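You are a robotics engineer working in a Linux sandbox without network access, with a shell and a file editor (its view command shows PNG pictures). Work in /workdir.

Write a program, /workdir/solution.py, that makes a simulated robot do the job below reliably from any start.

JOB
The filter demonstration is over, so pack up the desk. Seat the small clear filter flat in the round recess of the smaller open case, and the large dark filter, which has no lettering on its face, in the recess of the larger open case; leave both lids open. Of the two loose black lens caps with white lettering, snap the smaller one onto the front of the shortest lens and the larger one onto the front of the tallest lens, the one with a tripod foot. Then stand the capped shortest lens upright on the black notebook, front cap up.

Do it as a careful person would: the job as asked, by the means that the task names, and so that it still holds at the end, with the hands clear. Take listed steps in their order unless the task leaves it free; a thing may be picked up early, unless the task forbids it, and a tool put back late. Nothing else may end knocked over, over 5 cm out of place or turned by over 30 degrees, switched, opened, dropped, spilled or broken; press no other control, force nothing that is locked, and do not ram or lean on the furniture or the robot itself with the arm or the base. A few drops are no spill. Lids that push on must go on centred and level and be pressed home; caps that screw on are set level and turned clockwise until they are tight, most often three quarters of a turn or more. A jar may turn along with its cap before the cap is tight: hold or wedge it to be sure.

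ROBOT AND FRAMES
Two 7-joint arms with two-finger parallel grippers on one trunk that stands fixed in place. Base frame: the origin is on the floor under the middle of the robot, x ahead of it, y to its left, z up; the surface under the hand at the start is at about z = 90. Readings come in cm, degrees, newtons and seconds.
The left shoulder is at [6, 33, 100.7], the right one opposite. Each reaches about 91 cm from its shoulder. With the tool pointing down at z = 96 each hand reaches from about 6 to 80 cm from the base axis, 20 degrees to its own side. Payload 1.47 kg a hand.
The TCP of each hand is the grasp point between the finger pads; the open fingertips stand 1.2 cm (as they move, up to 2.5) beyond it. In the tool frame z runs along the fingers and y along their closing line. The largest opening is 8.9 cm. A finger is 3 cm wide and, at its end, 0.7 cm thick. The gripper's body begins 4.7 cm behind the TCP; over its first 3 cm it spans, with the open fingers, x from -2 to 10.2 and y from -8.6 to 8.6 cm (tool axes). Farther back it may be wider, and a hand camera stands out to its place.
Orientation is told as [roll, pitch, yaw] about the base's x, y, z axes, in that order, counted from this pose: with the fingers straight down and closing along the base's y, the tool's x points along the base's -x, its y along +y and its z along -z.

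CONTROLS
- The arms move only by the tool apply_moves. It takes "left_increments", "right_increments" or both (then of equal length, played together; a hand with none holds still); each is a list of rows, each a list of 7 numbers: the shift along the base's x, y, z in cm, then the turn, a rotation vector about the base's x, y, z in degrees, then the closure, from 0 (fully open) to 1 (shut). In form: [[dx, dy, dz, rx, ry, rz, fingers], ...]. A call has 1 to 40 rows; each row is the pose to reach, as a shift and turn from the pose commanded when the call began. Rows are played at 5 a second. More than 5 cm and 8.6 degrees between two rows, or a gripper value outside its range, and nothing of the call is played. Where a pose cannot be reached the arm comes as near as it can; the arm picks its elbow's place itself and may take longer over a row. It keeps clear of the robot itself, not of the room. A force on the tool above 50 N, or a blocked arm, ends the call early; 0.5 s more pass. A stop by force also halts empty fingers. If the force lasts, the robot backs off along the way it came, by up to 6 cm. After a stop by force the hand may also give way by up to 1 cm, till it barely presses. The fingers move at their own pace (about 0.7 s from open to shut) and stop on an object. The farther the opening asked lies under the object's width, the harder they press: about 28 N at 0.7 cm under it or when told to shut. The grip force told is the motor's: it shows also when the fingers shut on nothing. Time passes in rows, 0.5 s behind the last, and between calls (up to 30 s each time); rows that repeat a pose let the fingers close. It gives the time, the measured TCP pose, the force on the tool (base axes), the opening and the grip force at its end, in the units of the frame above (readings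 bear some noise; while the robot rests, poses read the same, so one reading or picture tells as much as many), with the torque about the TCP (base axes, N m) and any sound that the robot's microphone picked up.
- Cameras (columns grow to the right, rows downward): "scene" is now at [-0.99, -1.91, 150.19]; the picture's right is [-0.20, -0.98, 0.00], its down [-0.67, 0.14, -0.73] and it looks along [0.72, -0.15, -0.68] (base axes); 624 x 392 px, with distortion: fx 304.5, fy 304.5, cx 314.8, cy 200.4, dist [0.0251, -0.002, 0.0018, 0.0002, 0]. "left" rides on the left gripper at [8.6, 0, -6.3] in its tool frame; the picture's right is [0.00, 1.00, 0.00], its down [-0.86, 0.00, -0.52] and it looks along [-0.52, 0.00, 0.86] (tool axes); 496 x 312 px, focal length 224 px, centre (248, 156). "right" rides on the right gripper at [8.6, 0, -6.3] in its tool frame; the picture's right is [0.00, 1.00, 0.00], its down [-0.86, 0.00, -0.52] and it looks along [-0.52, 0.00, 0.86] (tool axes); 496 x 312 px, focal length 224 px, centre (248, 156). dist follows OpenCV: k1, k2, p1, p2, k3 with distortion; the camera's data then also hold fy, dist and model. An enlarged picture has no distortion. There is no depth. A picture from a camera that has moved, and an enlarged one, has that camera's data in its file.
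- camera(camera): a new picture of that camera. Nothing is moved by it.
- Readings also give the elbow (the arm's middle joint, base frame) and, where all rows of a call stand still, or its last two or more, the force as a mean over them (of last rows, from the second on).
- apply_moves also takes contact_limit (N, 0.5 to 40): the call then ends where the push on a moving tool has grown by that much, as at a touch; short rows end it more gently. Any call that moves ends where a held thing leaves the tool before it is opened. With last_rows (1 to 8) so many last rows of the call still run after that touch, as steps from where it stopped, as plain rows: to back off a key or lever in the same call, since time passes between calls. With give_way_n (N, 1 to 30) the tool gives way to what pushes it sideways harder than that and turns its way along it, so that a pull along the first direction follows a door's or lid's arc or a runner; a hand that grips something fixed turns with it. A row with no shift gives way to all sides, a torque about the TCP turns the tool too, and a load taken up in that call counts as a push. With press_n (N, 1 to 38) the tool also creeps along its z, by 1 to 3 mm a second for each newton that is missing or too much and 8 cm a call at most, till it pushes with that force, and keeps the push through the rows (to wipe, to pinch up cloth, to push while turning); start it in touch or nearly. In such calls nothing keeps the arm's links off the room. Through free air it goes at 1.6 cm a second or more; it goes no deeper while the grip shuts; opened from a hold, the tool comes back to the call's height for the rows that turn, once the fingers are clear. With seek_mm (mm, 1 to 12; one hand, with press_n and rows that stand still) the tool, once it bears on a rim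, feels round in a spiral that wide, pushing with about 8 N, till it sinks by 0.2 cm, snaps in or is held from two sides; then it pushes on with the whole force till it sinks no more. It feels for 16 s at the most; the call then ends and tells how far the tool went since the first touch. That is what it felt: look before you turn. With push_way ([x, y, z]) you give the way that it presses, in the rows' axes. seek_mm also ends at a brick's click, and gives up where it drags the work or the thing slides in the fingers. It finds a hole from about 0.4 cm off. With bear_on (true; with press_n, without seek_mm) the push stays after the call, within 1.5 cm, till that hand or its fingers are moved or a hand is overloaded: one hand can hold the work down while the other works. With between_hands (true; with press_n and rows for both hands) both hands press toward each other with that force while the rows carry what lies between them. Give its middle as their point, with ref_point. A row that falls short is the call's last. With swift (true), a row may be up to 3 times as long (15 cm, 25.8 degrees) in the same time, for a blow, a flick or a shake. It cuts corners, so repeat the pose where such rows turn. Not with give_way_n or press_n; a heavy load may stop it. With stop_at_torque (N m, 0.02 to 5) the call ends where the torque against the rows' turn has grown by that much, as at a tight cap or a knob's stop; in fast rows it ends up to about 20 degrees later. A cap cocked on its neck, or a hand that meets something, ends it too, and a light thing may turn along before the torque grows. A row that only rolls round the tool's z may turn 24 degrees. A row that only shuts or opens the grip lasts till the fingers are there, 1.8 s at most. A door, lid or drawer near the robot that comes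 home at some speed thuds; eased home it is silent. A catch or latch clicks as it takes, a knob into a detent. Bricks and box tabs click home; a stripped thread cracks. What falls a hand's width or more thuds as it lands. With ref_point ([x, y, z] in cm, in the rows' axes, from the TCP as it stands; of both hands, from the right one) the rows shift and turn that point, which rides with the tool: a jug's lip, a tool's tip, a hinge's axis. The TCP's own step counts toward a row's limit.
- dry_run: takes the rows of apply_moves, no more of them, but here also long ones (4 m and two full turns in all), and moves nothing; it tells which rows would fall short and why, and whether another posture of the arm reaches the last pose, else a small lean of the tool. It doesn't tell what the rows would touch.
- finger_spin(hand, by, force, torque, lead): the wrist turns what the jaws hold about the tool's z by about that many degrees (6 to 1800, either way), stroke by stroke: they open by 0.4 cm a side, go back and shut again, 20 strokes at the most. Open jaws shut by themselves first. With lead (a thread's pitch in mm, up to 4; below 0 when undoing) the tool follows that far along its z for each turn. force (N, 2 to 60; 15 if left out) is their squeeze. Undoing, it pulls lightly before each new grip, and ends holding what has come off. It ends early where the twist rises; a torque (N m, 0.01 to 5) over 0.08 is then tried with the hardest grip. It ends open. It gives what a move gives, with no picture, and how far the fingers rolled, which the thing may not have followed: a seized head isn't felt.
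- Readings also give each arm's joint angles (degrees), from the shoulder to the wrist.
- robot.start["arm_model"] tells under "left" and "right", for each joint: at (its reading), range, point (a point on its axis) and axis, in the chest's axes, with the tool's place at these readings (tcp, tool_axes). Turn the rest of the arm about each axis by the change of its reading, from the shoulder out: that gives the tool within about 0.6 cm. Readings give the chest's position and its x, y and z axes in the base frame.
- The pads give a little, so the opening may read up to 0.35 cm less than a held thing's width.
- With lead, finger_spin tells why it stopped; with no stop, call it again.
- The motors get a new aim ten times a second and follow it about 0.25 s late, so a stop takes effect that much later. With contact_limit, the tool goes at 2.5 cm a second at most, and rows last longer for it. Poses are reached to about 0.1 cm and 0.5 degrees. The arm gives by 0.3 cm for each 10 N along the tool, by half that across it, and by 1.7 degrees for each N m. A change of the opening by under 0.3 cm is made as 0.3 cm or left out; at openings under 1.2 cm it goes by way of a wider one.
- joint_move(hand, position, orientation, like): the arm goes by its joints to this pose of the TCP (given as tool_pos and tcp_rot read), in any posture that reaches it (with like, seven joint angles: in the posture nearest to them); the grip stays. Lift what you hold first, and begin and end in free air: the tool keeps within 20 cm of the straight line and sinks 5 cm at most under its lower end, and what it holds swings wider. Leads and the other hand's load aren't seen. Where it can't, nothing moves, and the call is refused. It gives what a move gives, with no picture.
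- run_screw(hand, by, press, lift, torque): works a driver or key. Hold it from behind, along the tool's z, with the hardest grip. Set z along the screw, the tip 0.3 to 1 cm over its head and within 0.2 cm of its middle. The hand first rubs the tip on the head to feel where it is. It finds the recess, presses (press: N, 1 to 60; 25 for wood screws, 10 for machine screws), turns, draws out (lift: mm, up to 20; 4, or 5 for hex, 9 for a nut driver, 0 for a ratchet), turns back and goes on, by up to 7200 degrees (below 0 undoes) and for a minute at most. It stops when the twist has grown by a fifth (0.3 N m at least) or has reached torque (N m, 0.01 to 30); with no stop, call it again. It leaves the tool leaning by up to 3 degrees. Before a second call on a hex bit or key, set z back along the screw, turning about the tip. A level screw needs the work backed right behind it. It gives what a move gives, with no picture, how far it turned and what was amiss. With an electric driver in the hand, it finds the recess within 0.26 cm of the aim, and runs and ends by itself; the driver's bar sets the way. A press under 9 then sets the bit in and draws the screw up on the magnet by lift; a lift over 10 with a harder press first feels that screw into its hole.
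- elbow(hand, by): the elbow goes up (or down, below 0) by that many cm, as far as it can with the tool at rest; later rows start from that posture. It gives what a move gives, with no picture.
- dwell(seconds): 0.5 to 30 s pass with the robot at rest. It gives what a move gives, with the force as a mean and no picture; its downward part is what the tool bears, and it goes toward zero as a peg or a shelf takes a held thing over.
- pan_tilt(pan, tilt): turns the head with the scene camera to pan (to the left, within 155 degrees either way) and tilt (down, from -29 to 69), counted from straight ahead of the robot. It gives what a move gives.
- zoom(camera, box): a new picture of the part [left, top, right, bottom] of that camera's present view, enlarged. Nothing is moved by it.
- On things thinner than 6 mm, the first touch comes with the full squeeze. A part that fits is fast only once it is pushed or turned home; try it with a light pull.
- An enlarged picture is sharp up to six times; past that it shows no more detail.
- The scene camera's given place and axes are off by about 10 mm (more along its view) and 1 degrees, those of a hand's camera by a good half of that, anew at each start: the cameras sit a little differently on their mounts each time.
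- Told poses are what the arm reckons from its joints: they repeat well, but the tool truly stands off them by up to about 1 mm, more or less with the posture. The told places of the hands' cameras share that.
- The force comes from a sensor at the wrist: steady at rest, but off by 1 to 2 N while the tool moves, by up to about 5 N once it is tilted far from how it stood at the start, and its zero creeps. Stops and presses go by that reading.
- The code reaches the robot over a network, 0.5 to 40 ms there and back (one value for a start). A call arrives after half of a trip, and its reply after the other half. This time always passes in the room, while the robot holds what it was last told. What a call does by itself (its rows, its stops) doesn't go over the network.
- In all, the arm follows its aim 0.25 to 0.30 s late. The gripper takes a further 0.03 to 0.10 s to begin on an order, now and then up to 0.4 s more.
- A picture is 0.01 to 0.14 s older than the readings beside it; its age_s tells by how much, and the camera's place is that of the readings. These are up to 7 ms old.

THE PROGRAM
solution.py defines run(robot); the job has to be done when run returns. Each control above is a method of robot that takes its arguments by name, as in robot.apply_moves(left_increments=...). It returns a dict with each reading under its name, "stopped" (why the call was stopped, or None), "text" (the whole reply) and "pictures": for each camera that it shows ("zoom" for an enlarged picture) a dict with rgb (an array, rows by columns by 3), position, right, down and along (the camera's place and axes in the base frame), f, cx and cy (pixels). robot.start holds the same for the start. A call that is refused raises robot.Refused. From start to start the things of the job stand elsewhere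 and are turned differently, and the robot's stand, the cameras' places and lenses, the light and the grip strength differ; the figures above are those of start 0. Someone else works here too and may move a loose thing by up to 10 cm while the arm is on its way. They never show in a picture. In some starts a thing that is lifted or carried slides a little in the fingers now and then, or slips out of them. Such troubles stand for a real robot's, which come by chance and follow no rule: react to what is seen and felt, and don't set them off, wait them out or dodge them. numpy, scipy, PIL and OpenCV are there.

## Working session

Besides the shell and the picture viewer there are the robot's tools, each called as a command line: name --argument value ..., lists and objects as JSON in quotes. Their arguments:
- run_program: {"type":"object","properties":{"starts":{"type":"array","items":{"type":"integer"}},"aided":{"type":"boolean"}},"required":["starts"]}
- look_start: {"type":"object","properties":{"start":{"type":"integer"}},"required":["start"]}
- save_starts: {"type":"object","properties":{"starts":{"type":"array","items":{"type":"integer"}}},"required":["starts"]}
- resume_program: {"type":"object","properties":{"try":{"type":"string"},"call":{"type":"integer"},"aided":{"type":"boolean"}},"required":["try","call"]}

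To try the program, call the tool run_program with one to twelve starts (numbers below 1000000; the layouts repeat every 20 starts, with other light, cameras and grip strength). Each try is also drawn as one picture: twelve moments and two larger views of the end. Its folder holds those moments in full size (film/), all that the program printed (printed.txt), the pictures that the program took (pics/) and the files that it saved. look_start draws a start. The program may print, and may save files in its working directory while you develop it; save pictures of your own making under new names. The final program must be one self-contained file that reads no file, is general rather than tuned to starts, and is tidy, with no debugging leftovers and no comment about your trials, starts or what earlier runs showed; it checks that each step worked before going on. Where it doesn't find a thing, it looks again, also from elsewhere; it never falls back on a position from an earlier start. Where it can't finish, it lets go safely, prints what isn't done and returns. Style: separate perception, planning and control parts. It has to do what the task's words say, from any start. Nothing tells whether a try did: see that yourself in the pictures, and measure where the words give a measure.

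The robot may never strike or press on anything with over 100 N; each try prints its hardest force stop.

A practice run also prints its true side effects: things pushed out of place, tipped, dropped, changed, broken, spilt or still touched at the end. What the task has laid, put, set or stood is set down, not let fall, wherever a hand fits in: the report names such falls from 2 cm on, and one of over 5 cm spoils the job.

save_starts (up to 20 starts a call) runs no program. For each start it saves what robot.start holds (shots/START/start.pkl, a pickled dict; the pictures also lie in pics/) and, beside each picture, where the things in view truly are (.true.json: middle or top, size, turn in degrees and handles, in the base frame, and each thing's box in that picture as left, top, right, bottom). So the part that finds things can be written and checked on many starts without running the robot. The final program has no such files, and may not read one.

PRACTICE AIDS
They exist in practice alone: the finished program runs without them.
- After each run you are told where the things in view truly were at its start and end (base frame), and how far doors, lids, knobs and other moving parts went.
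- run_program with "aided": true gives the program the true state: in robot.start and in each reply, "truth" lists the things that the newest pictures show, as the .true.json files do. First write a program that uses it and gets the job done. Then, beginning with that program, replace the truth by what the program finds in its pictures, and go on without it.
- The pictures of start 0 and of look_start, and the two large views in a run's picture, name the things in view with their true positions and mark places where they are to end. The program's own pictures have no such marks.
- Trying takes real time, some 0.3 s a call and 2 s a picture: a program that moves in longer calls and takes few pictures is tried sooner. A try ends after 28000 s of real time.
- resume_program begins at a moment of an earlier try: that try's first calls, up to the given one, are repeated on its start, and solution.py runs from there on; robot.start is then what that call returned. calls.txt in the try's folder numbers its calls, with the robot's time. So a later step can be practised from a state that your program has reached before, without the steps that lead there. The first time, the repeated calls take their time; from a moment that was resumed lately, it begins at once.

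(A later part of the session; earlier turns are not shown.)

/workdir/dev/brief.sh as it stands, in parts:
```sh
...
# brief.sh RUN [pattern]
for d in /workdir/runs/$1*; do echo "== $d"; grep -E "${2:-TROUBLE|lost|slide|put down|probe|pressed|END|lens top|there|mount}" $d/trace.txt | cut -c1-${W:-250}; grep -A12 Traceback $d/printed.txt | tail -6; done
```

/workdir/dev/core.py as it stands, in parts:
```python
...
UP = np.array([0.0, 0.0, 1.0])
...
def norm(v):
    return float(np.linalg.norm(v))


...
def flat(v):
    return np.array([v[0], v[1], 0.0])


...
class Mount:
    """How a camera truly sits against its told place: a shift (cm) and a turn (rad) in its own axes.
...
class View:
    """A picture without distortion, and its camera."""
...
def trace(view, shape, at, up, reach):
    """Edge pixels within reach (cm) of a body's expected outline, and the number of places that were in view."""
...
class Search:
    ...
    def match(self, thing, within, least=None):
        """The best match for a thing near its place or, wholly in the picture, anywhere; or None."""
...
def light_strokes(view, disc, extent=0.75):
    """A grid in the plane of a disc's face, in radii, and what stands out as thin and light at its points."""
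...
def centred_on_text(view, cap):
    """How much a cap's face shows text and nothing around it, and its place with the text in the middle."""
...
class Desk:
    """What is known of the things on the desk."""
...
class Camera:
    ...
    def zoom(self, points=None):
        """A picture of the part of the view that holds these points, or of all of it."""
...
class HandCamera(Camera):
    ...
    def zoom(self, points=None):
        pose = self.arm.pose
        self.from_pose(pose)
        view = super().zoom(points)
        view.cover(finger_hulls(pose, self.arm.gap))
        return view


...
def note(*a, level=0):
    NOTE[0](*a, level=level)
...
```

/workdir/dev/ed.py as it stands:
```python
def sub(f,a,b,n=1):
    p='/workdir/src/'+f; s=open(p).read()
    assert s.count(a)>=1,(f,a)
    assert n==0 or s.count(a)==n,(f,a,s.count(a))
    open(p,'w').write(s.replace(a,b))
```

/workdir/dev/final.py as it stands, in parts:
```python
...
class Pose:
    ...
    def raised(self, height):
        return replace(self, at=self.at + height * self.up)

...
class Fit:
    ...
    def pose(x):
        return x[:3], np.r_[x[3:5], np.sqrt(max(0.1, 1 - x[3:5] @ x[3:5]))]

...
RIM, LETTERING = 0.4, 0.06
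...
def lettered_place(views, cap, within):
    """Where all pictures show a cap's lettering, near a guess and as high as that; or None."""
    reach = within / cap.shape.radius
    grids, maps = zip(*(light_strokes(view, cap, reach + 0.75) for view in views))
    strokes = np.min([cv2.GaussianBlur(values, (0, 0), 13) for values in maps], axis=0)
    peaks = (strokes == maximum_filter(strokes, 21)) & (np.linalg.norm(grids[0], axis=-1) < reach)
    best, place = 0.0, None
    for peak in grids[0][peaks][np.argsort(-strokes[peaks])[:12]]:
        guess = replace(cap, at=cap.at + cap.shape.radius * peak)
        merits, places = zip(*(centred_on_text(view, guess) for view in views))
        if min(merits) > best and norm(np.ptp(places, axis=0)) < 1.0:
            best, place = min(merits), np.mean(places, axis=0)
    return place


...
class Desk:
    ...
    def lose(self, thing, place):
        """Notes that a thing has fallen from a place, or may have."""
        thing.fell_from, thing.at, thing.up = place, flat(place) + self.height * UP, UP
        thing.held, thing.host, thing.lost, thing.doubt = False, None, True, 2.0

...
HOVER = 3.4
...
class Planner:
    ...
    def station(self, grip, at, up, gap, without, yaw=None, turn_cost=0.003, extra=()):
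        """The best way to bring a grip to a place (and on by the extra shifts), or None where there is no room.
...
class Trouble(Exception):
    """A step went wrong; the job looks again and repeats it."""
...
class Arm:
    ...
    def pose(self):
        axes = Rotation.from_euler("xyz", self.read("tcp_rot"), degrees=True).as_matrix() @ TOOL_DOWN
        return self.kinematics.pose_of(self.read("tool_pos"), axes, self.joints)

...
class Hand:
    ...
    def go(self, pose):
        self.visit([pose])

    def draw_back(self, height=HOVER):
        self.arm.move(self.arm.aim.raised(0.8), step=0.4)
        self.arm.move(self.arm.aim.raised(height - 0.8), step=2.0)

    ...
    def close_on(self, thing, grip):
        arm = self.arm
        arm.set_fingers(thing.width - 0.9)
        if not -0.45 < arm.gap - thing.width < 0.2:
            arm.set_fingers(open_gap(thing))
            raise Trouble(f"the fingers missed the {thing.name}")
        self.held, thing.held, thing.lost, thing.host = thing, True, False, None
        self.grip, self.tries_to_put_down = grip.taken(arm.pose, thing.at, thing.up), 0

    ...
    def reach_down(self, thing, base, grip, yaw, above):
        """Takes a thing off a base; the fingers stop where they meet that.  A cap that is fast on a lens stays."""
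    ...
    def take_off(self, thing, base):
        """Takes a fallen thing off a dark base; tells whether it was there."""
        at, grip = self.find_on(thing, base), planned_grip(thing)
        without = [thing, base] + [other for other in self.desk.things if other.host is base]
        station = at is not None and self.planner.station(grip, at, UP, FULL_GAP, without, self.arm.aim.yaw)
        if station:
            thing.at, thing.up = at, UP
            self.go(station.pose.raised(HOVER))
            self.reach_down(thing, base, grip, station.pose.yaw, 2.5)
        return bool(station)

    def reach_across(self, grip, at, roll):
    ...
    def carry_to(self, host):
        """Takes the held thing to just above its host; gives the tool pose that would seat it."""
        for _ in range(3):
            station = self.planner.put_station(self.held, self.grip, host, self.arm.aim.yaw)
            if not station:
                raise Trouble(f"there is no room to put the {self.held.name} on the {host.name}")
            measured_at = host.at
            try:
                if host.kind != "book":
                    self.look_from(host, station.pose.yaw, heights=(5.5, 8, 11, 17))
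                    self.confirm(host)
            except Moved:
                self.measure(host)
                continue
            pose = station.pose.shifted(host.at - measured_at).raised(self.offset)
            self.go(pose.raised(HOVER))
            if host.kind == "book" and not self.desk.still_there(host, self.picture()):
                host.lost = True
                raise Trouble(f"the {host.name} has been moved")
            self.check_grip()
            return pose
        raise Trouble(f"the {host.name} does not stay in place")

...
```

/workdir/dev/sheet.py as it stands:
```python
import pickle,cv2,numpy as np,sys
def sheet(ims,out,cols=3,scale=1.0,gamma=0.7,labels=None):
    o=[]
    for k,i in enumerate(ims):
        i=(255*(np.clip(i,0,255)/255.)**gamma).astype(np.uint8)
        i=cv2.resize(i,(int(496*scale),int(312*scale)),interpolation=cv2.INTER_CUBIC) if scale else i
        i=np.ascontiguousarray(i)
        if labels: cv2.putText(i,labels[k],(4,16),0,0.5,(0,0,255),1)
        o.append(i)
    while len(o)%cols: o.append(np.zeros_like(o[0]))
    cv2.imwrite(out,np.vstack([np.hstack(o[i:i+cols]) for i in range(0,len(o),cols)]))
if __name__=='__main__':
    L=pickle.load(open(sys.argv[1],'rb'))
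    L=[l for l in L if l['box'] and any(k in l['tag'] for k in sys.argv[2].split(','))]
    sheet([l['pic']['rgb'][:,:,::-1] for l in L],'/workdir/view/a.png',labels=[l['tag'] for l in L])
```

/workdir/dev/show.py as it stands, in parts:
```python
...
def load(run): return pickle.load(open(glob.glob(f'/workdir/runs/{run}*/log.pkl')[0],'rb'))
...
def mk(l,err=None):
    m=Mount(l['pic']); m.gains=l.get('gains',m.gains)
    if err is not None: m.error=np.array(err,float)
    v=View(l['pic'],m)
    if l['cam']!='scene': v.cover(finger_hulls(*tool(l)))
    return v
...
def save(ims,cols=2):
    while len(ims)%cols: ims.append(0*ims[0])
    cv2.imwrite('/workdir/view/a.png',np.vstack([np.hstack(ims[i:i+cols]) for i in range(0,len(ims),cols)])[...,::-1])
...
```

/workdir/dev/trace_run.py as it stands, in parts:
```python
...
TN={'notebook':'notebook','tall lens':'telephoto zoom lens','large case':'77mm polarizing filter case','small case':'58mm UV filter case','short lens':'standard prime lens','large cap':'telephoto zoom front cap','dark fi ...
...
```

View /workdir/view/a.png

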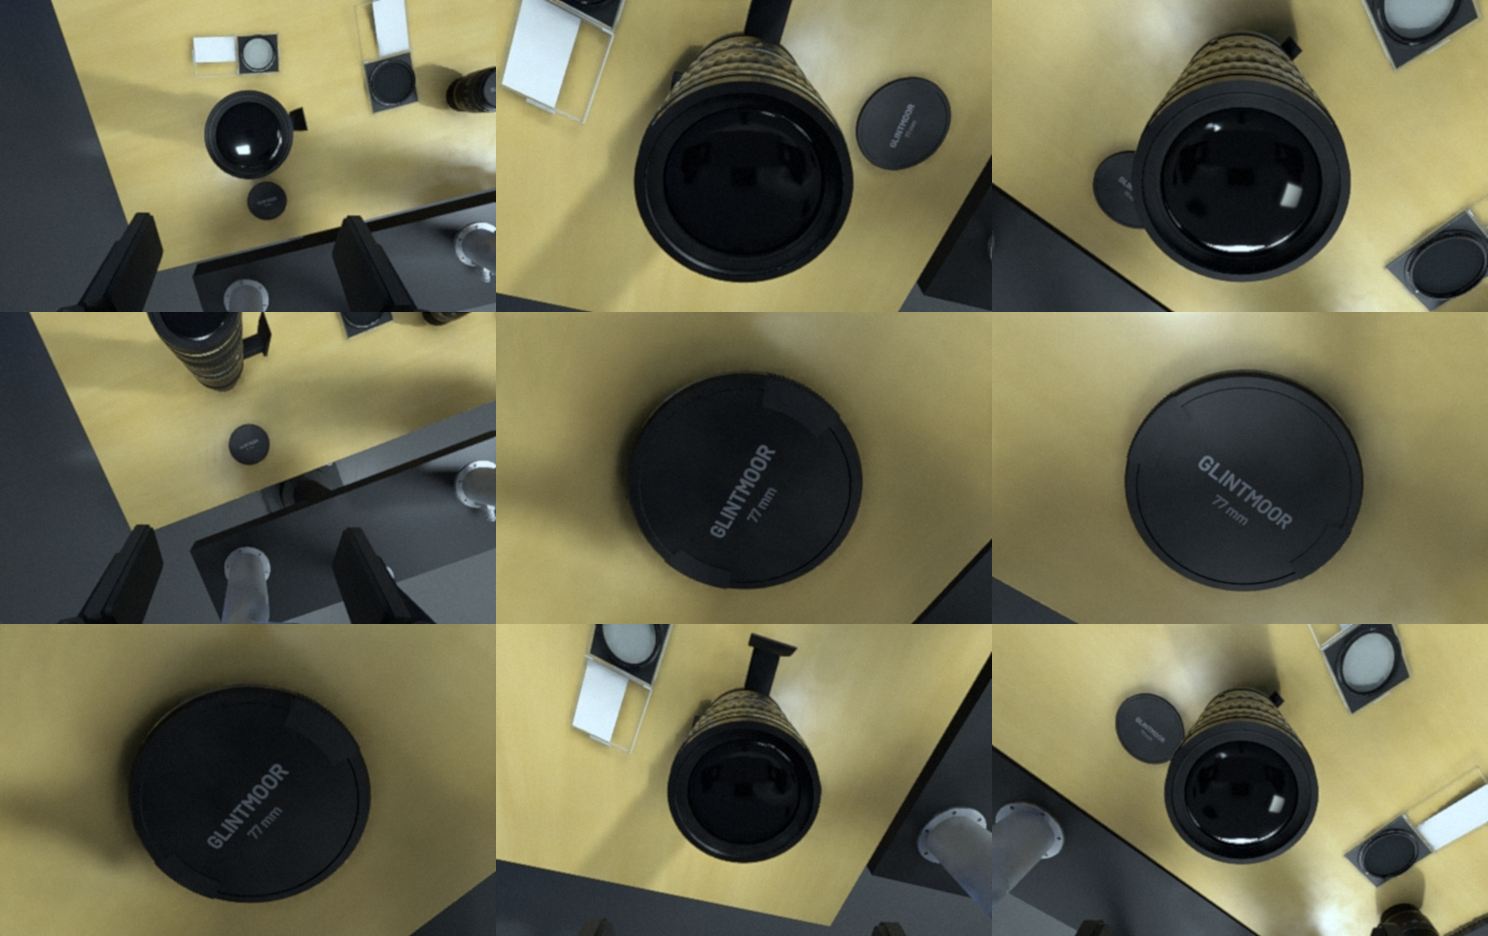

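```bash
cd /workdir; grep -H "on top" runs/*/trace.txt | grep -E "tall lens|short lens|notebook" | sed 's#runs/##; s#/trace.txt##' | cut -c1-200
```

```text
032_start61:828s #110 on top short lens [53.7 -25.3 t0 z92.1 y-89.0] None
032_start63:768s #89 on top short lens [54.1 -20.2 t0 z92.1 y-95.0] [ 54.27848618 -20.1379106   97.42114766]
037_start96:918s #90 on top small cap [38.2 -18.9 t180 z90.0 y-126.0] short lens None
037_start96:1132s #110 on top small cap [45.4 -20.2 t0 z96.3 y-99.0] short lens [ 45.26029253 -20.11513991  96.02459303]
037_start96:1278s #122 on top small cap [46.2 -23.4 t0 z96.3 y-133.0] short lens [ 46.33929394 -23.20593305  96.02674348]
037_start96:1410s #135 on top small cap [47.9 -20.3 t0 z96.2 y-151.0] short lens [ 47.75856422 -20.30717843  96.02013068]
037_start99:878s #91 on top short lens [46.1 -33.4 t0 z92.1 y-103.0] notebook [ 46.31865742 -33.43968697  97.37114766]
039_start80:932s #84 on top short lens [47.3 -43.0 t0 z92.1 y-95.0] notebook [ 47.35554754 -42.93217901  97.22114766]
039_start80:1046s #95 on top short lens [47.3 -43.3 t0 z92.1 y-95.0] notebook [ 47.29648365 -43.23207602  97.22114766]
039_start80:1161s #106 on top short lens [47.4 -43.1 t0 z92.1 y-94.0] notebook [ 47.47140998 -43.02292279  97.22114766]
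039_start80:1275s #117 on top short lens [47.2 -43.3 t0 z92.1 y-94.0] notebook [ 47.26964544 -43.22901362  97.22114766]
039_start80:1389s #128 on top short lens [47.5 -43.0 t0 z92.1 y-94.0] notebook [ 47.48996612 -42.938339    97.22114766]
039_start80:1502s #139 on top short lens [47.3 -43.3 t0 z92.1 y-94.0] notebook [ 47.34126424 -43.20929049  97.22114766]
039_start80:1616s #150 on top short lens [47.4 -43.1 t0 z92.1 y-94.0] notebook [ 47.43242484 -43.02253187  97.22114766]
040_start85:851s #99 on top small cap [40.2 -18.6 t0 z90.0 y-88.0] short lens None
040_start99:1072s #97 on top large cap [47.0 19.9 t0 z112.0 y-78.0] tall lens [ 46.9879981   19.84087323 112.01622902]
040_start99:1248s #110 on top large cap [47.0 19.9 t0 z112.0 y-88.0] tall lens [ 47.03157049  19.78833131 111.99609328]
041_start86:1734s #154 on top small cap [46.8 -23.2 t0 z96.3 y-92.0] short lens [ 46.73240957 -23.11584794  96.03882197]
041_start86:1880s #167 on top small cap [47.8 -20.9 t0 z96.2 y-100.0] short lens [ 47.71844581 -20.88607468  96.04404036]
041_start86:2145s #187 on top large cap [24.5 16.0 t45 z91.2 y109.0] tall lens None
041_start86:2182s #195 on top large cap [24.5 16.0 t45 z91.2 y109.0] tall lens None
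041_start86:2196s #198 on top large cap [24.5 16.0 t45 z91.2 y109.0] tall lens None
041_start86:2210s #201 on top large cap [24.5 16.0 t45 z91.2 y109.0] tall lens None
041_start86:2224s #204 on top large cap [24.5 16.0 t45 z91.2 y109.0] tall lens None
041_start86:2239s #207 on top large cap [24.5 16.0 t45 z91.2 y109.0] tall lens None
041_start86:2253s #210 on top large cap [24.5 16.0 t45 z91.2 y109.0] tall lens None
041_start87:1726s #153 on top small cap [53.1 -16.2 t0 z96.2 y-82.0] short lens [ 53.07823307 -16.2848409   96.04886757]
041_start87:2186s #182 on top large cap [57.0 25.0 t0 z112.1 y174.0] tall lens [ 56.91861801  24.96316771 111.9807438 ]
041_start88:1712s #152 on top small cap [43.1 -15.8 t2 z96.1 y7.0] short lens [ 43.36586754 -15.71844238  96.00748764]
041_start88:2121s #181 on top large cap [47.0 25.0 t0 z112.1 y-94.0] tall lens [ 47.09180452  25.00399517 111.95532362]
041_start98:1501s #134 on top small cap [31.9 -21.0 t180 z90.0 y-68.0] short lens None
041_start98:1758s #153 on top small cap [48.0 -25.9 t0 z96.2 y95.0] short lens [ 47.86747464 -25.81243784  96.00244625]
041_start98:1790s #155 on top small cap [34.8 -37.8 t180 z90.0 y130.0] short lens None
041_start98:2167s #188 on top large cap [51.5 14.1 t7 z111.6 y-81.0] tall lens [ 51.52492905  14.16851143 111.94940627]
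041_start98:2342s #201 on top large cap [51.9 26.1 t0 z90.0 y12.0] tall lens None
041_start98:2466s #215 on top large cap [52.0 14.9 t0 z112.1 y16.0] tall lens [ 52.0865159   15.06180975 111.94786266]
042_start97:640s #75 on top small cap [46.0 -21.1 t0 z96.3 y-91.0] short lens [ 45.93066515 -20.93045854  95.91393201]
042_start97:870s #95 on top large cap [40.4 20.4 t0 z90.0 y-91.0] tall lens None
043_start65:879s #91 on top small cap [48.0 -15.9 t0 z96.1 y-92.0] short lens [ 48.07984767 -16.09837009  95.99767687]
043_start66:717s #71 on top small cap [48.1 -20.9 t0 z96.1 y-91.0] short lens [ 48.16440017 -21.05579306  95.96505216]
046_start65:287s #30 on top small cap [48.0 -15.9 t0 z96.1 y-92.0] short lens [ 48.01334772 -15.97916264  95.99837474]
046_start65:581s #48 on top large cap [52.0 24.8 t0 z112.0 y-106.0] tall lens [ 52.0428229   24.78780179 111.91909264]
046_start66:282s #29 on top small cap [47.9 -20.9 t0 z96.1 y-91.0] short lens [ 47.96952745 -20.97821957  95.97041308]
046_start66:456s #39 on top large cap [52.0 20.1 t1 z115.8 y-84.0] tall lens None
046_start66:538s #55 on top large cap [52.0 20.1 t1 z115.8 y-84.0] tall lens None
046_start66:615s #71 on top large cap [52.0 20.1 t1 z115.8 y-84.0] tall lens None
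046_start66:701s #89 on top large cap [52.0 20.1 t1 z115.8 y-84.0] tall lens None
046_start66:790s #107 on top large cap [52.0 20.1 t1 z115.8 y-84.0] tall lens None
046_start66:879s #125 on top large cap [52.0 20.1 t1 z115.8 y-84.0] tall lens None
046_start89:256s #27 on top small cap [48.7 33.3 t0 z96.1 y-41.0] short lens [48.70896137 33.29613568 96.0111491 ]
046_start89:538s #45 on top large cap [22.8 65.1 t0 z112.0 y-17.0] tall lens [ 22.96240795  65.19607042 111.91845614]
```

```bash
cd /workdir/dev; cat > merits.py <<'E'
import re,glob,json
from show import *
from PIL import Image
def best(views,cap,within):
    reach = within / cap.shape.radius
    grids, maps = zip(*(light_strokes(view, cap, reach + 0.75) for view in views))
    strokes = np.min([cv2.GaussianBlur(values, (0, 0), 13) for values in maps], axis=0)
    peaks = (strokes == maximum_filter(strokes, 21)) & (np.linalg.norm(grids[0], axis=-1) < reach)
    out=[]
    for peak in grids[0][peaks][np.argsort(-strokes[peaks])[:12]]:
        guess = replace(cap, at=cap.at + cap.shape.radius * peak)
        merits, places = zip(*(centred_on_text(view, guess) for view in views))
        out.append((min(merits),max(merits),norm(np.ptp(places, axis=0))))
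    return np.round(sorted([o for o in out if o[2]<1] or [(-9,-9,9)])[-1],3)
D=Desk()
for f in sorted(glob.glob('/workdir/runs/*/trace.txt')):
    L=None
    for line in open(f):
        m=re.match(r'\d+s #(\d+) on top (\w+ \w+) \[.*?\] (tall lens|short lens|notebook) (.*)',line)
        if not m: continue
        L=L or pickle.load(open(f.replace('trace.txt','log.pkl'),'rb')); n=int(m[1]); views=[mk(l,l.get('err')) for l in L[n-2:n]]
        T=L[n-1]['T'][TN[m[3]]]; c=np.array(T['centre'],float)
        z={'tall lens':112.0,'short lens':96.05,'notebook':97.4}[m[3]]
        cap=replace(D['small cap' if m[2]=='short lens' else m[2]],at=flat(c)+z*UP)
        print(f.split('/')[-2],n,m[2],m[3],'None' if 'None' in m[4] else 'found',best(views,cap,D[m[3]].shape.radius))
fs=sorted(glob.glob('/workdir/runs/048_start226/pics/*zoom.png')); fs=[f for f in fs if 505<int(f.split('/')[-1][:3])<640]
print(json.load(open(fs[0][:-3]+'json')))
def pic(f):
    j=json.load(open(f[:-3]+'json')); j['rgb']=np.array(Image.open(f).convert('RGB')); return j
for a,b in zip(fs[::2],fs[1::2]):
    try:
        ps=[pic(a),pic(b)]; views=[View(p,Mount(ps[0])) for p in ps]
        print(a[-12:],best(views,replace(D['large cap'],at=np.array([52,20,112.])),4.33))
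    except Exception as e: print(repr(e))
E
python3 merits.py
```

```text
037_start96 90 small cap short lens None [-9 -9  9]
037_start96 110 small cap short lens found [0.172 0.204 0.342]
037_start96 122 small cap short lens found [0.157 0.233 0.348]
037_start96 135 small cap short lens found [0.207 0.216 0.453]
037_start99 91 short lens notebook found [0.28  0.45  0.068]
039_start80 84 short lens notebook found [0.201 0.407 0.367]
039_start80 95 short lens notebook found [0.186 0.458 0.458]
039_start80 106 short lens notebook found [0.198 0.433 0.396]
039_start80 117 short lens notebook found [0.188 0.437 0.407]
039_start80 128 short lens notebook found [0.198 0.432 0.375]
039_start80 139 short lens notebook found [0.201 0.415 0.3  ]
039_start80 150 short lens notebook found [0.199 0.459 0.408]
040_start85 99 small cap short lens None [-0.128  0.041  0.97 ]
040_start99 97 large cap tall lens found [0.163 0.259 0.051]
040_start99 110 large cap tall lens found [0.178 0.237 0.082]
041_start86 154 small cap short lens found [0.184 0.339 0.161]
041_start86 167 small cap short lens found [0.24  0.296 0.33 ]
041_start86 187 large cap tall lens None [-0.238  0.03   0.972]
041_start86 195 large cap tall lens None [-0.118  0.042  0.784]
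041_start86 198 large cap tall lens None [-0.185  0.056  0.141]
041_start86 201 large cap tall lens None [-0.197  0.097  0.857]
041_start86 204 large cap tall lens None [-0.165  0.055  0.842]
041_start86 207 large cap tall lens None [-9 -9  9]
041_start86 210 large cap tall lens None [-9 -9  9]
041_start87 153 small cap short lens found [0.143 0.147 0.218]
041_start87 182 large cap tall lens found [0.228 0.302 0.142]
041_start88 152 small cap short lens found [0.197 0.215 0.244]
041_start88 181 large cap tall lens found [0.18  0.265 0.054]
041_start98 134 small cap short lens None [-0.034 -0.019  0.649]
041_start98 153 small cap short lens found [0.151 0.295 0.131]
041_start98 155 small cap short lens None [-0.055 -0.022  0.304]
041_start98 188 large cap tall lens found [0.268 0.297 0.055]
041_start98 201 large cap tall lens None [-9 -9  9]
041_start98 215 large cap tall lens found [0.177 0.272 0.049]
042_start97 75 small cap short lens found [0.148 0.249 0.379]
042_start97 95 large cap tall lens None [-9 -9  9]
043_start65 91 small cap short lens found [0.174 0.197 0.156]
043_start66 71 small cap short lens found [0.235 0.287 0.378]
046_start65 30 small cap short lens found [0.16  0.2   0.227]
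046_start65 48 large cap tall lens found [0.223 0.333 0.165]
046_start66 29 small cap short lens found [0.233 0.298 0.391]
046_start66 39 large cap tall lens None [-0.175  0.062  0.575]
046_start66 55 large cap tall lens None [-9 -9  9]
046_start66 71 large cap tall lens None [-9 -9  9]
046_start66 89 large cap tall lens None [-9 -9  9]
046_start66 107 large cap tall lens None [-9 -9  9]
046_start66 125 large cap tall lens None [-9 -9  9]
046_start89 27 small cap short lens found [0.223 0.37  0.278]
046_start89 45 large cap tall lens found [0.21  0.258 0.069]
{'position': [53.64, 13.67, 127.92], 'right': [-0.9683, -0.2498, 0.0018], 'down': [-0.2134, 0.8306, 0.5143], 'along': [-0.13, 0.4976, -0.8576], 'f': 310.8, 'cx': 246.6, 'cy': 216.1, 'age_s': 0.095}
510_zoom.png [0.059 0.116 0.186]
528_zoom.png [0.079 0.094 0.302]
545_zoom.png [0.064 0.138 0.237]
563_zoom.png [0.043 0.052 0.42 ]
584_zoom.png [0.001 0.104 0.254]
604_zoom.png [0.083 0.12  0.324]
622_zoom.png [0.088 0.124 0.325]
```

```bash
cd /workdir; ls runs/048_start220/film; cat > dev/ends.py <<'E'
import sys,glob
from PIL import Image,ImageDraw
ds=sorted(glob.glob(f'/workdir/runs/{sys.argv[1]}_*')); ds=[d for d in ds if len(sys.argv)<3 or d.split('start')[-1] in sys.argv[2:]]
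ims=[]
for d in ds:
    fs=sorted(f for f in glob.glob(d+'/film/*.png') if f.split('/')[-1][0].isdigit()); im=Image.open(fs[-1]).convert('RGB'); w,h=im.size
    im=im.crop((0,int(.12*h),w,int(.85*h))).resize((640,int(640*.73*h/w))); ImageDraw.Draw(im).text((4,4),d.split('/')[-1],fill='yellow'); ims.append(im)
cols=3; w,h=ims[0].size; W=Image.new('RGB',(w*cols,h*((len(ims)+cols-1)//cols)))
for i,im in enumerate(ims): W.paste(im,(w*(i%cols),h*(i//cols)))
W.save('/workdir/view/a.png'); print(W.size)
E
python3 dev/ends.py 048; grep -n "class Moved" -B6 -A4 src/d_control.py
```

```text
00_0s.png
01_39s.png
02_62s.png
03_107s.png
04_137s.png
05_194s.png
06_242s.png
07_335s.png
08_415s.png
09_571s.png
10_667s.png
11_748s.png
(1920, 1168)
3-# ======================================================================================
4-
5-class Trouble(Exception):
6-    """A step went wrong; the job looks again and repeats it."""
7-
8-
9:class Moved(Trouble):
10-    """A thing is no longer where it was measured."""
11-
12-
13-class Link:
```

View /workdir/view/a.png

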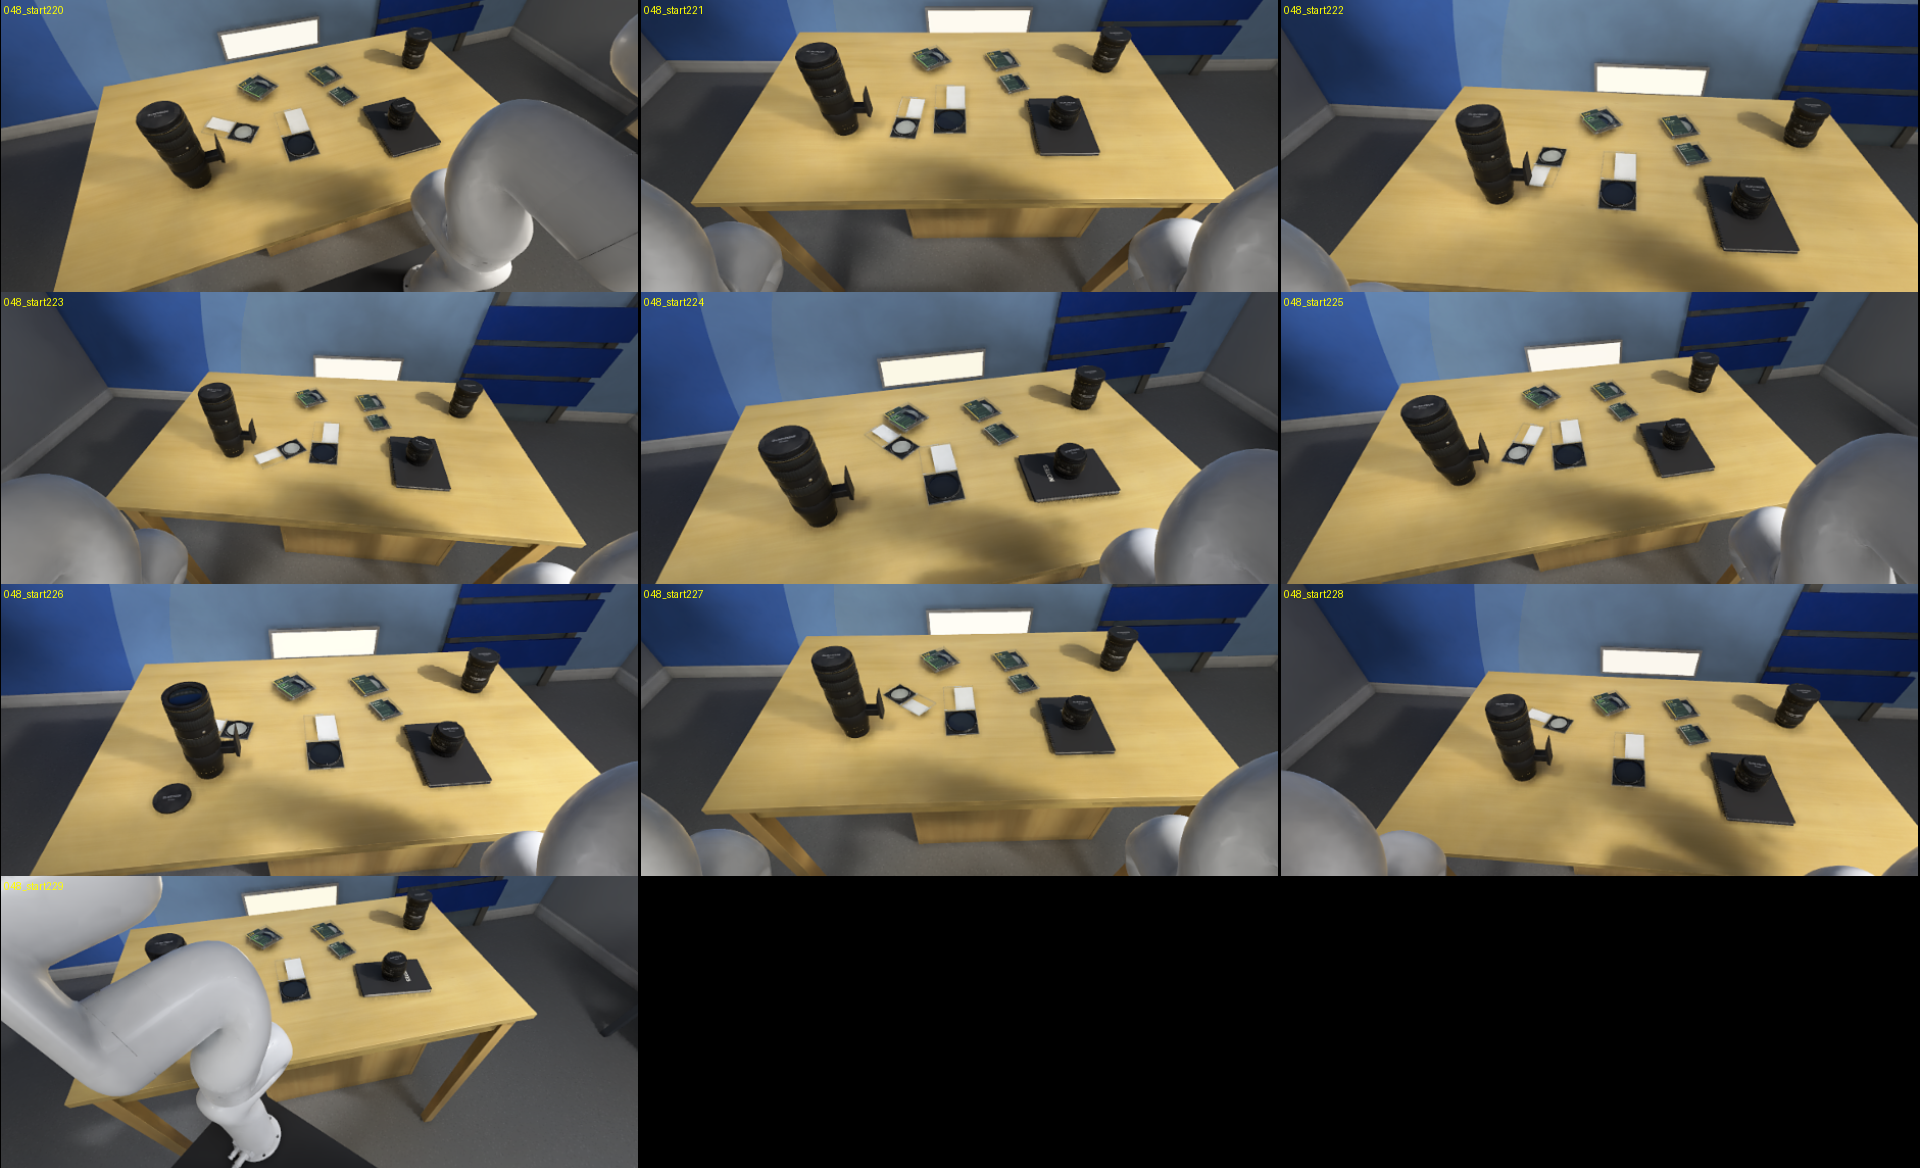

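```bash
cd /workdir/dev; PYTHONPATH=. python3 - <<'E'
from ed import sub
sub('d_control.py','''class Link:''','''class Missed(Trouble):
    """The fingers did not close on the thing they were after."""


class Link:''')
sub('e_hand.py','''            raise Trouble(f"the fingers missed the {thing.name}")
        self.held,''','''            raise Missed(f"the fingers missed the {thing.name}")
        self.held,''')
sub('e_hand.py','''        if station:
            thing.at, thing.up = at, UP
            self.go(station.pose.raised(HOVER))
            self.reach_down(thing, base, grip, station.pose.yaw, 2.5)
        return bool(station)
''','''        if not station:
            return False
        self.go(station.pose.raised(HOVER))
        thing.at, thing.up = at, UP
        try:
            self.reach_down(thing, base, grip, station.pose.yaw, 2.5)
        except Missed:
            note("missed on top", thing, base.name)
            self.desk.lose(thing, thing.fell_from)
            self.draw_back()
            return False
        return True
''')
sub('b2_things.py','''    """Where all pictures show a cap's lettering, near a guess and as high as that; or None."""''','''    """Where all pictures show a cap's lettering, near a guess and as high as that; or None.

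    It has to be plainer than what the glass of an open lens mirrors."""''')
sub('b2_things.py','''    best, place = 0.0, None''','''    best, place = 1.8 * LETTERING, None''')
E
cd ..; bash dev/build.sh; python3 dev/lint.py dev/final.py; cp dev/runner.py solution.py; cat src/d_control.py
```

```text
unused def run 2264
undefined set()
# ======================================================================================
# Control
# ======================================================================================

class Trouble(Exception):
    """A step went wrong; the job looks again and repeats it."""


class Moved(Trouble):
    """A thing is no longer where it was measured."""


class Missed(Trouble):
    """The fingers did not close on the thing they were after."""


class Link:
    """The robot's calls, with the newest readings and the sounds heard since they were last asked for."""

    def __init__(self, robot):
        self.robot, self.reading, self.sounds = robot, dict(robot.start), []

    def call(self, name, **arguments):
        try:
            reply = getattr(self.robot, name)(**arguments)
        except self.robot.Refused as refusal:
            raise Trouble(f"{name} was refused: {refusal}") from None
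        self.reading.update(reply)
        if reply.get("heard"):
            self.sounds.append(str(reply["heard"]))
        return reply

    def heard(self):
        sounds, self.sounds = " ".join(self.sounds), []
        return sounds


class Arm:
    """Moves one arm.  Keeps the commanded pose (aim), since rows count from it."""
    ROWS_A_CALL = 20

    def __init__(self, link, side):
        self.link, self.side = link, side
        start = link.reading
        self.kinematics = Kinematics(start["arm_model"][side], start["chest position"], start["chest axes"])
        self.aim, self.opening, self.loaded = self.pose, FULL_GAP, False
        self.dither = np.random.default_rng(0)

    def read(self, name):
        return np.array(self.link.reading[f"{self.side}_{name}"], float)

    @property
    def joints(self):
        return self.read("joint angles")

    @property
    def gap(self):
        return float(self.read("finger_gap"))

    @property
    def gripping(self):
        return self.gap > self.opening + 0.2

    @property
    def pose(self):
        axes = Rotation.from_euler("xyz", self.read("tcp_rot"), degrees=True).as_matrix() @ TOOL_DOWN
        return self.kinematics.pose_of(self.read("tool_pos"), axes, self.joints)

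    def play(self, poses, **options):
        """Runs through poses; tells why it stopped, or None.

        Empty fingertips that lift off what they pressed on may be told to have lost it; then the move goes on."""
        closure = float(np.clip(1 - self.opening / FULL_GAP, 0, 1))
        for first in range(0, len(poses), self.ROWS_A_CALL):
            part, back = poses[first:first + self.ROWS_A_CALL], self.aim.axes.T
            rows = [[*map(float, p.at - self.aim.at),
                     *map(float, Rotation.from_matrix(p.axes @ back).as_rotvec(degrees=True)), closure] for p in part]
            reply = self.link.call("apply_moves", **{f"{self.side}_increments": rows}, **options)
            self.aim, pose = part[-1], self.pose
            if reply["stopped"] or norm(pose.at - self.aim.at) > 0.2:
                self.aim = pose if norm(pose.up - self.aim.up) > 0.015 or abs(pose.yaw - self.aim.yaw) > 1 \
                    else replace(self.aim, at=pose.at)
            if reply["stopped"] and "left the tool" in reply["stopped"] and not self.loaded:
                reached = int(np.argmin([norm(p.at - pose.at) for p in part]))
                note("lifted off", reached)
                return self.play(poses[first + reached:], **options)
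            if reply["stopped"]:
                return reply["stopped"]
        return None

    def move(self, *waypoints, step=4.0, rest=0):
        """Goes through free air, and rests for so many rows at each waypoint."""
        poses = [pose for start, goal in zip((self.aim,) + waypoints, waypoints)
                 for pose in between(start, [goal], step) + [goal] * rest]
        stopped = self.play(poses)
        if not stopped and norm(self.pose.at - poses[-1].at) > 0.2:
            stopped = self.play(between(self.aim, poses[-1:], min(step, 1.0)))
        if stopped or norm(self.pose.at - poses[-1].at) > 0.5:
            raise Trouble(f"the {self.side} arm did not arrive: {stopped or 'out of reach'}")

    def swing(self, pose, joints):
        """Goes by the joints to a pose in a given posture; tells whether it got there."""
        angles = Rotation.from_matrix(pose.axes @ TOOL_DOWN).as_euler("xyz", degrees=True)
        try:
            self.link.call("joint_move", hand=self.side, position=[*map(float, pose.at)],
                           orientation=[*map(float, angles)], like=[*map(float, joints)])
        except Trouble:
            return False
        self.aim = self.pose
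        arrived = norm(self.aim.at - pose.at) < 0.5
        if arrived:
            self.aim = replace(pose, yaw=self.aim.yaw + wrapped(pose.yaw - self.aim.yaw))
        return arrived

    def set_fingers(self, opening):
        self.opening = min(opening, FULL_GAP)
        self.play([self.aim] * 2)
        self.loaded = self.gripping

    def weigh(self):
        """How hard the tool is drawn down at rest, but for the sensor's zero."""
        self.play([self.aim] * 4)
        return -float(self.read("force")[2])

    def touch(self, goal, force=2.0, step=0.1):
        """Creeps to a pose; tells whether it met something on the way."""
        return bool(self.play(between(self.aim, [goal], step), contact_limit=force))

    def press(self, force, along=np.zeros(3)):
        """Pushes down for a moment, and perhaps moves sideways meanwhile; tells why it stopped, or None."""
        poses = between(self.aim, [self.aim.shifted(along)], 0.35)
        stopped = self.play(poses + poses[-1:] * 4, press_n=force, push_way=[0.0, 0.0, -1.0])
        self.aim = replace(self.aim, at=self.pose.at)
        return stopped

    def settle(self, goal, sideways=0.03, height=0.04):
        """Brings the measured TCP close to the goal.  The joints move in small steps, so the aim is varied."""
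        for attempt in range(25):
            error, slack = goal.at - self.pose.at, 1 + attempt / 8
            if norm(error[:2]) <= sideways * slack and abs(error[2]) <= height * slack:
                note("settled", attempt, error.round(2), level=1)
                return
            up = unit(goal.up + flat(self.dither.uniform(-0.005, 0.005, 3)))
            self.play([Pose(goal.at + np.clip(error / 2, -0.05, 0.05), goal.yaw, up)])


class Camera:
    """Takes enlarged pictures; these have no distortion."""

    def __init__(self, link, name):
        first = link.robot.start["pictures"][name]
        self.link, self.name, self.mount = link, name, Mount(first)
        self.whole = View(first, self.mount)

    def zoom(self, points=None):
        """A picture of the part of the view that holds these points, or of all of it."""
        low, high = np.zeros(2), np.array(self.whole.size, float)
        if points is not None:
            pixels = self.whole.project(points)
            middle, half = (pixels.max(0) + pixels.min(0)) / 2, np.ptp(pixels, axis=0) / 2 + 4
            half = np.minimum(np.clip((half / high).max(), 0.06, 0.5) * high, high / 2)
            middle = np.clip(middle, half, high - half)
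            low, high = middle - half, middle + half
        box = [*map(int, np.round(np.r_[low, high]))]
        return View(self.link.call("zoom", camera=self.name, box=box)["pictures"]["zoom"], self.mount)


class HandCamera(Camera):
    def __init__(self, link, arm):
        super().__init__(link, arm.side)
        self.arm, pose = arm, arm.pose
        self.offset, self.turn = (self.whole.told_at - pose.at) @ pose.axes, pose.axes.T @ self.whole.told_axes

    def from_pose(self, pose):
        """The whole view's geometry with the tool at a pose."""
        self.whole.told_at, self.whole.told_axes = pose.at + pose.axes @ self.offset, pose.axes @ self.turn
        return self.whole

    def zoom(self, points=None):
        pose = self.arm.pose
        self.from_pose(pose)
        view = super().zoom(points)
        view.cover(finger_hulls(pose, self.arm.gap))
        return view
```

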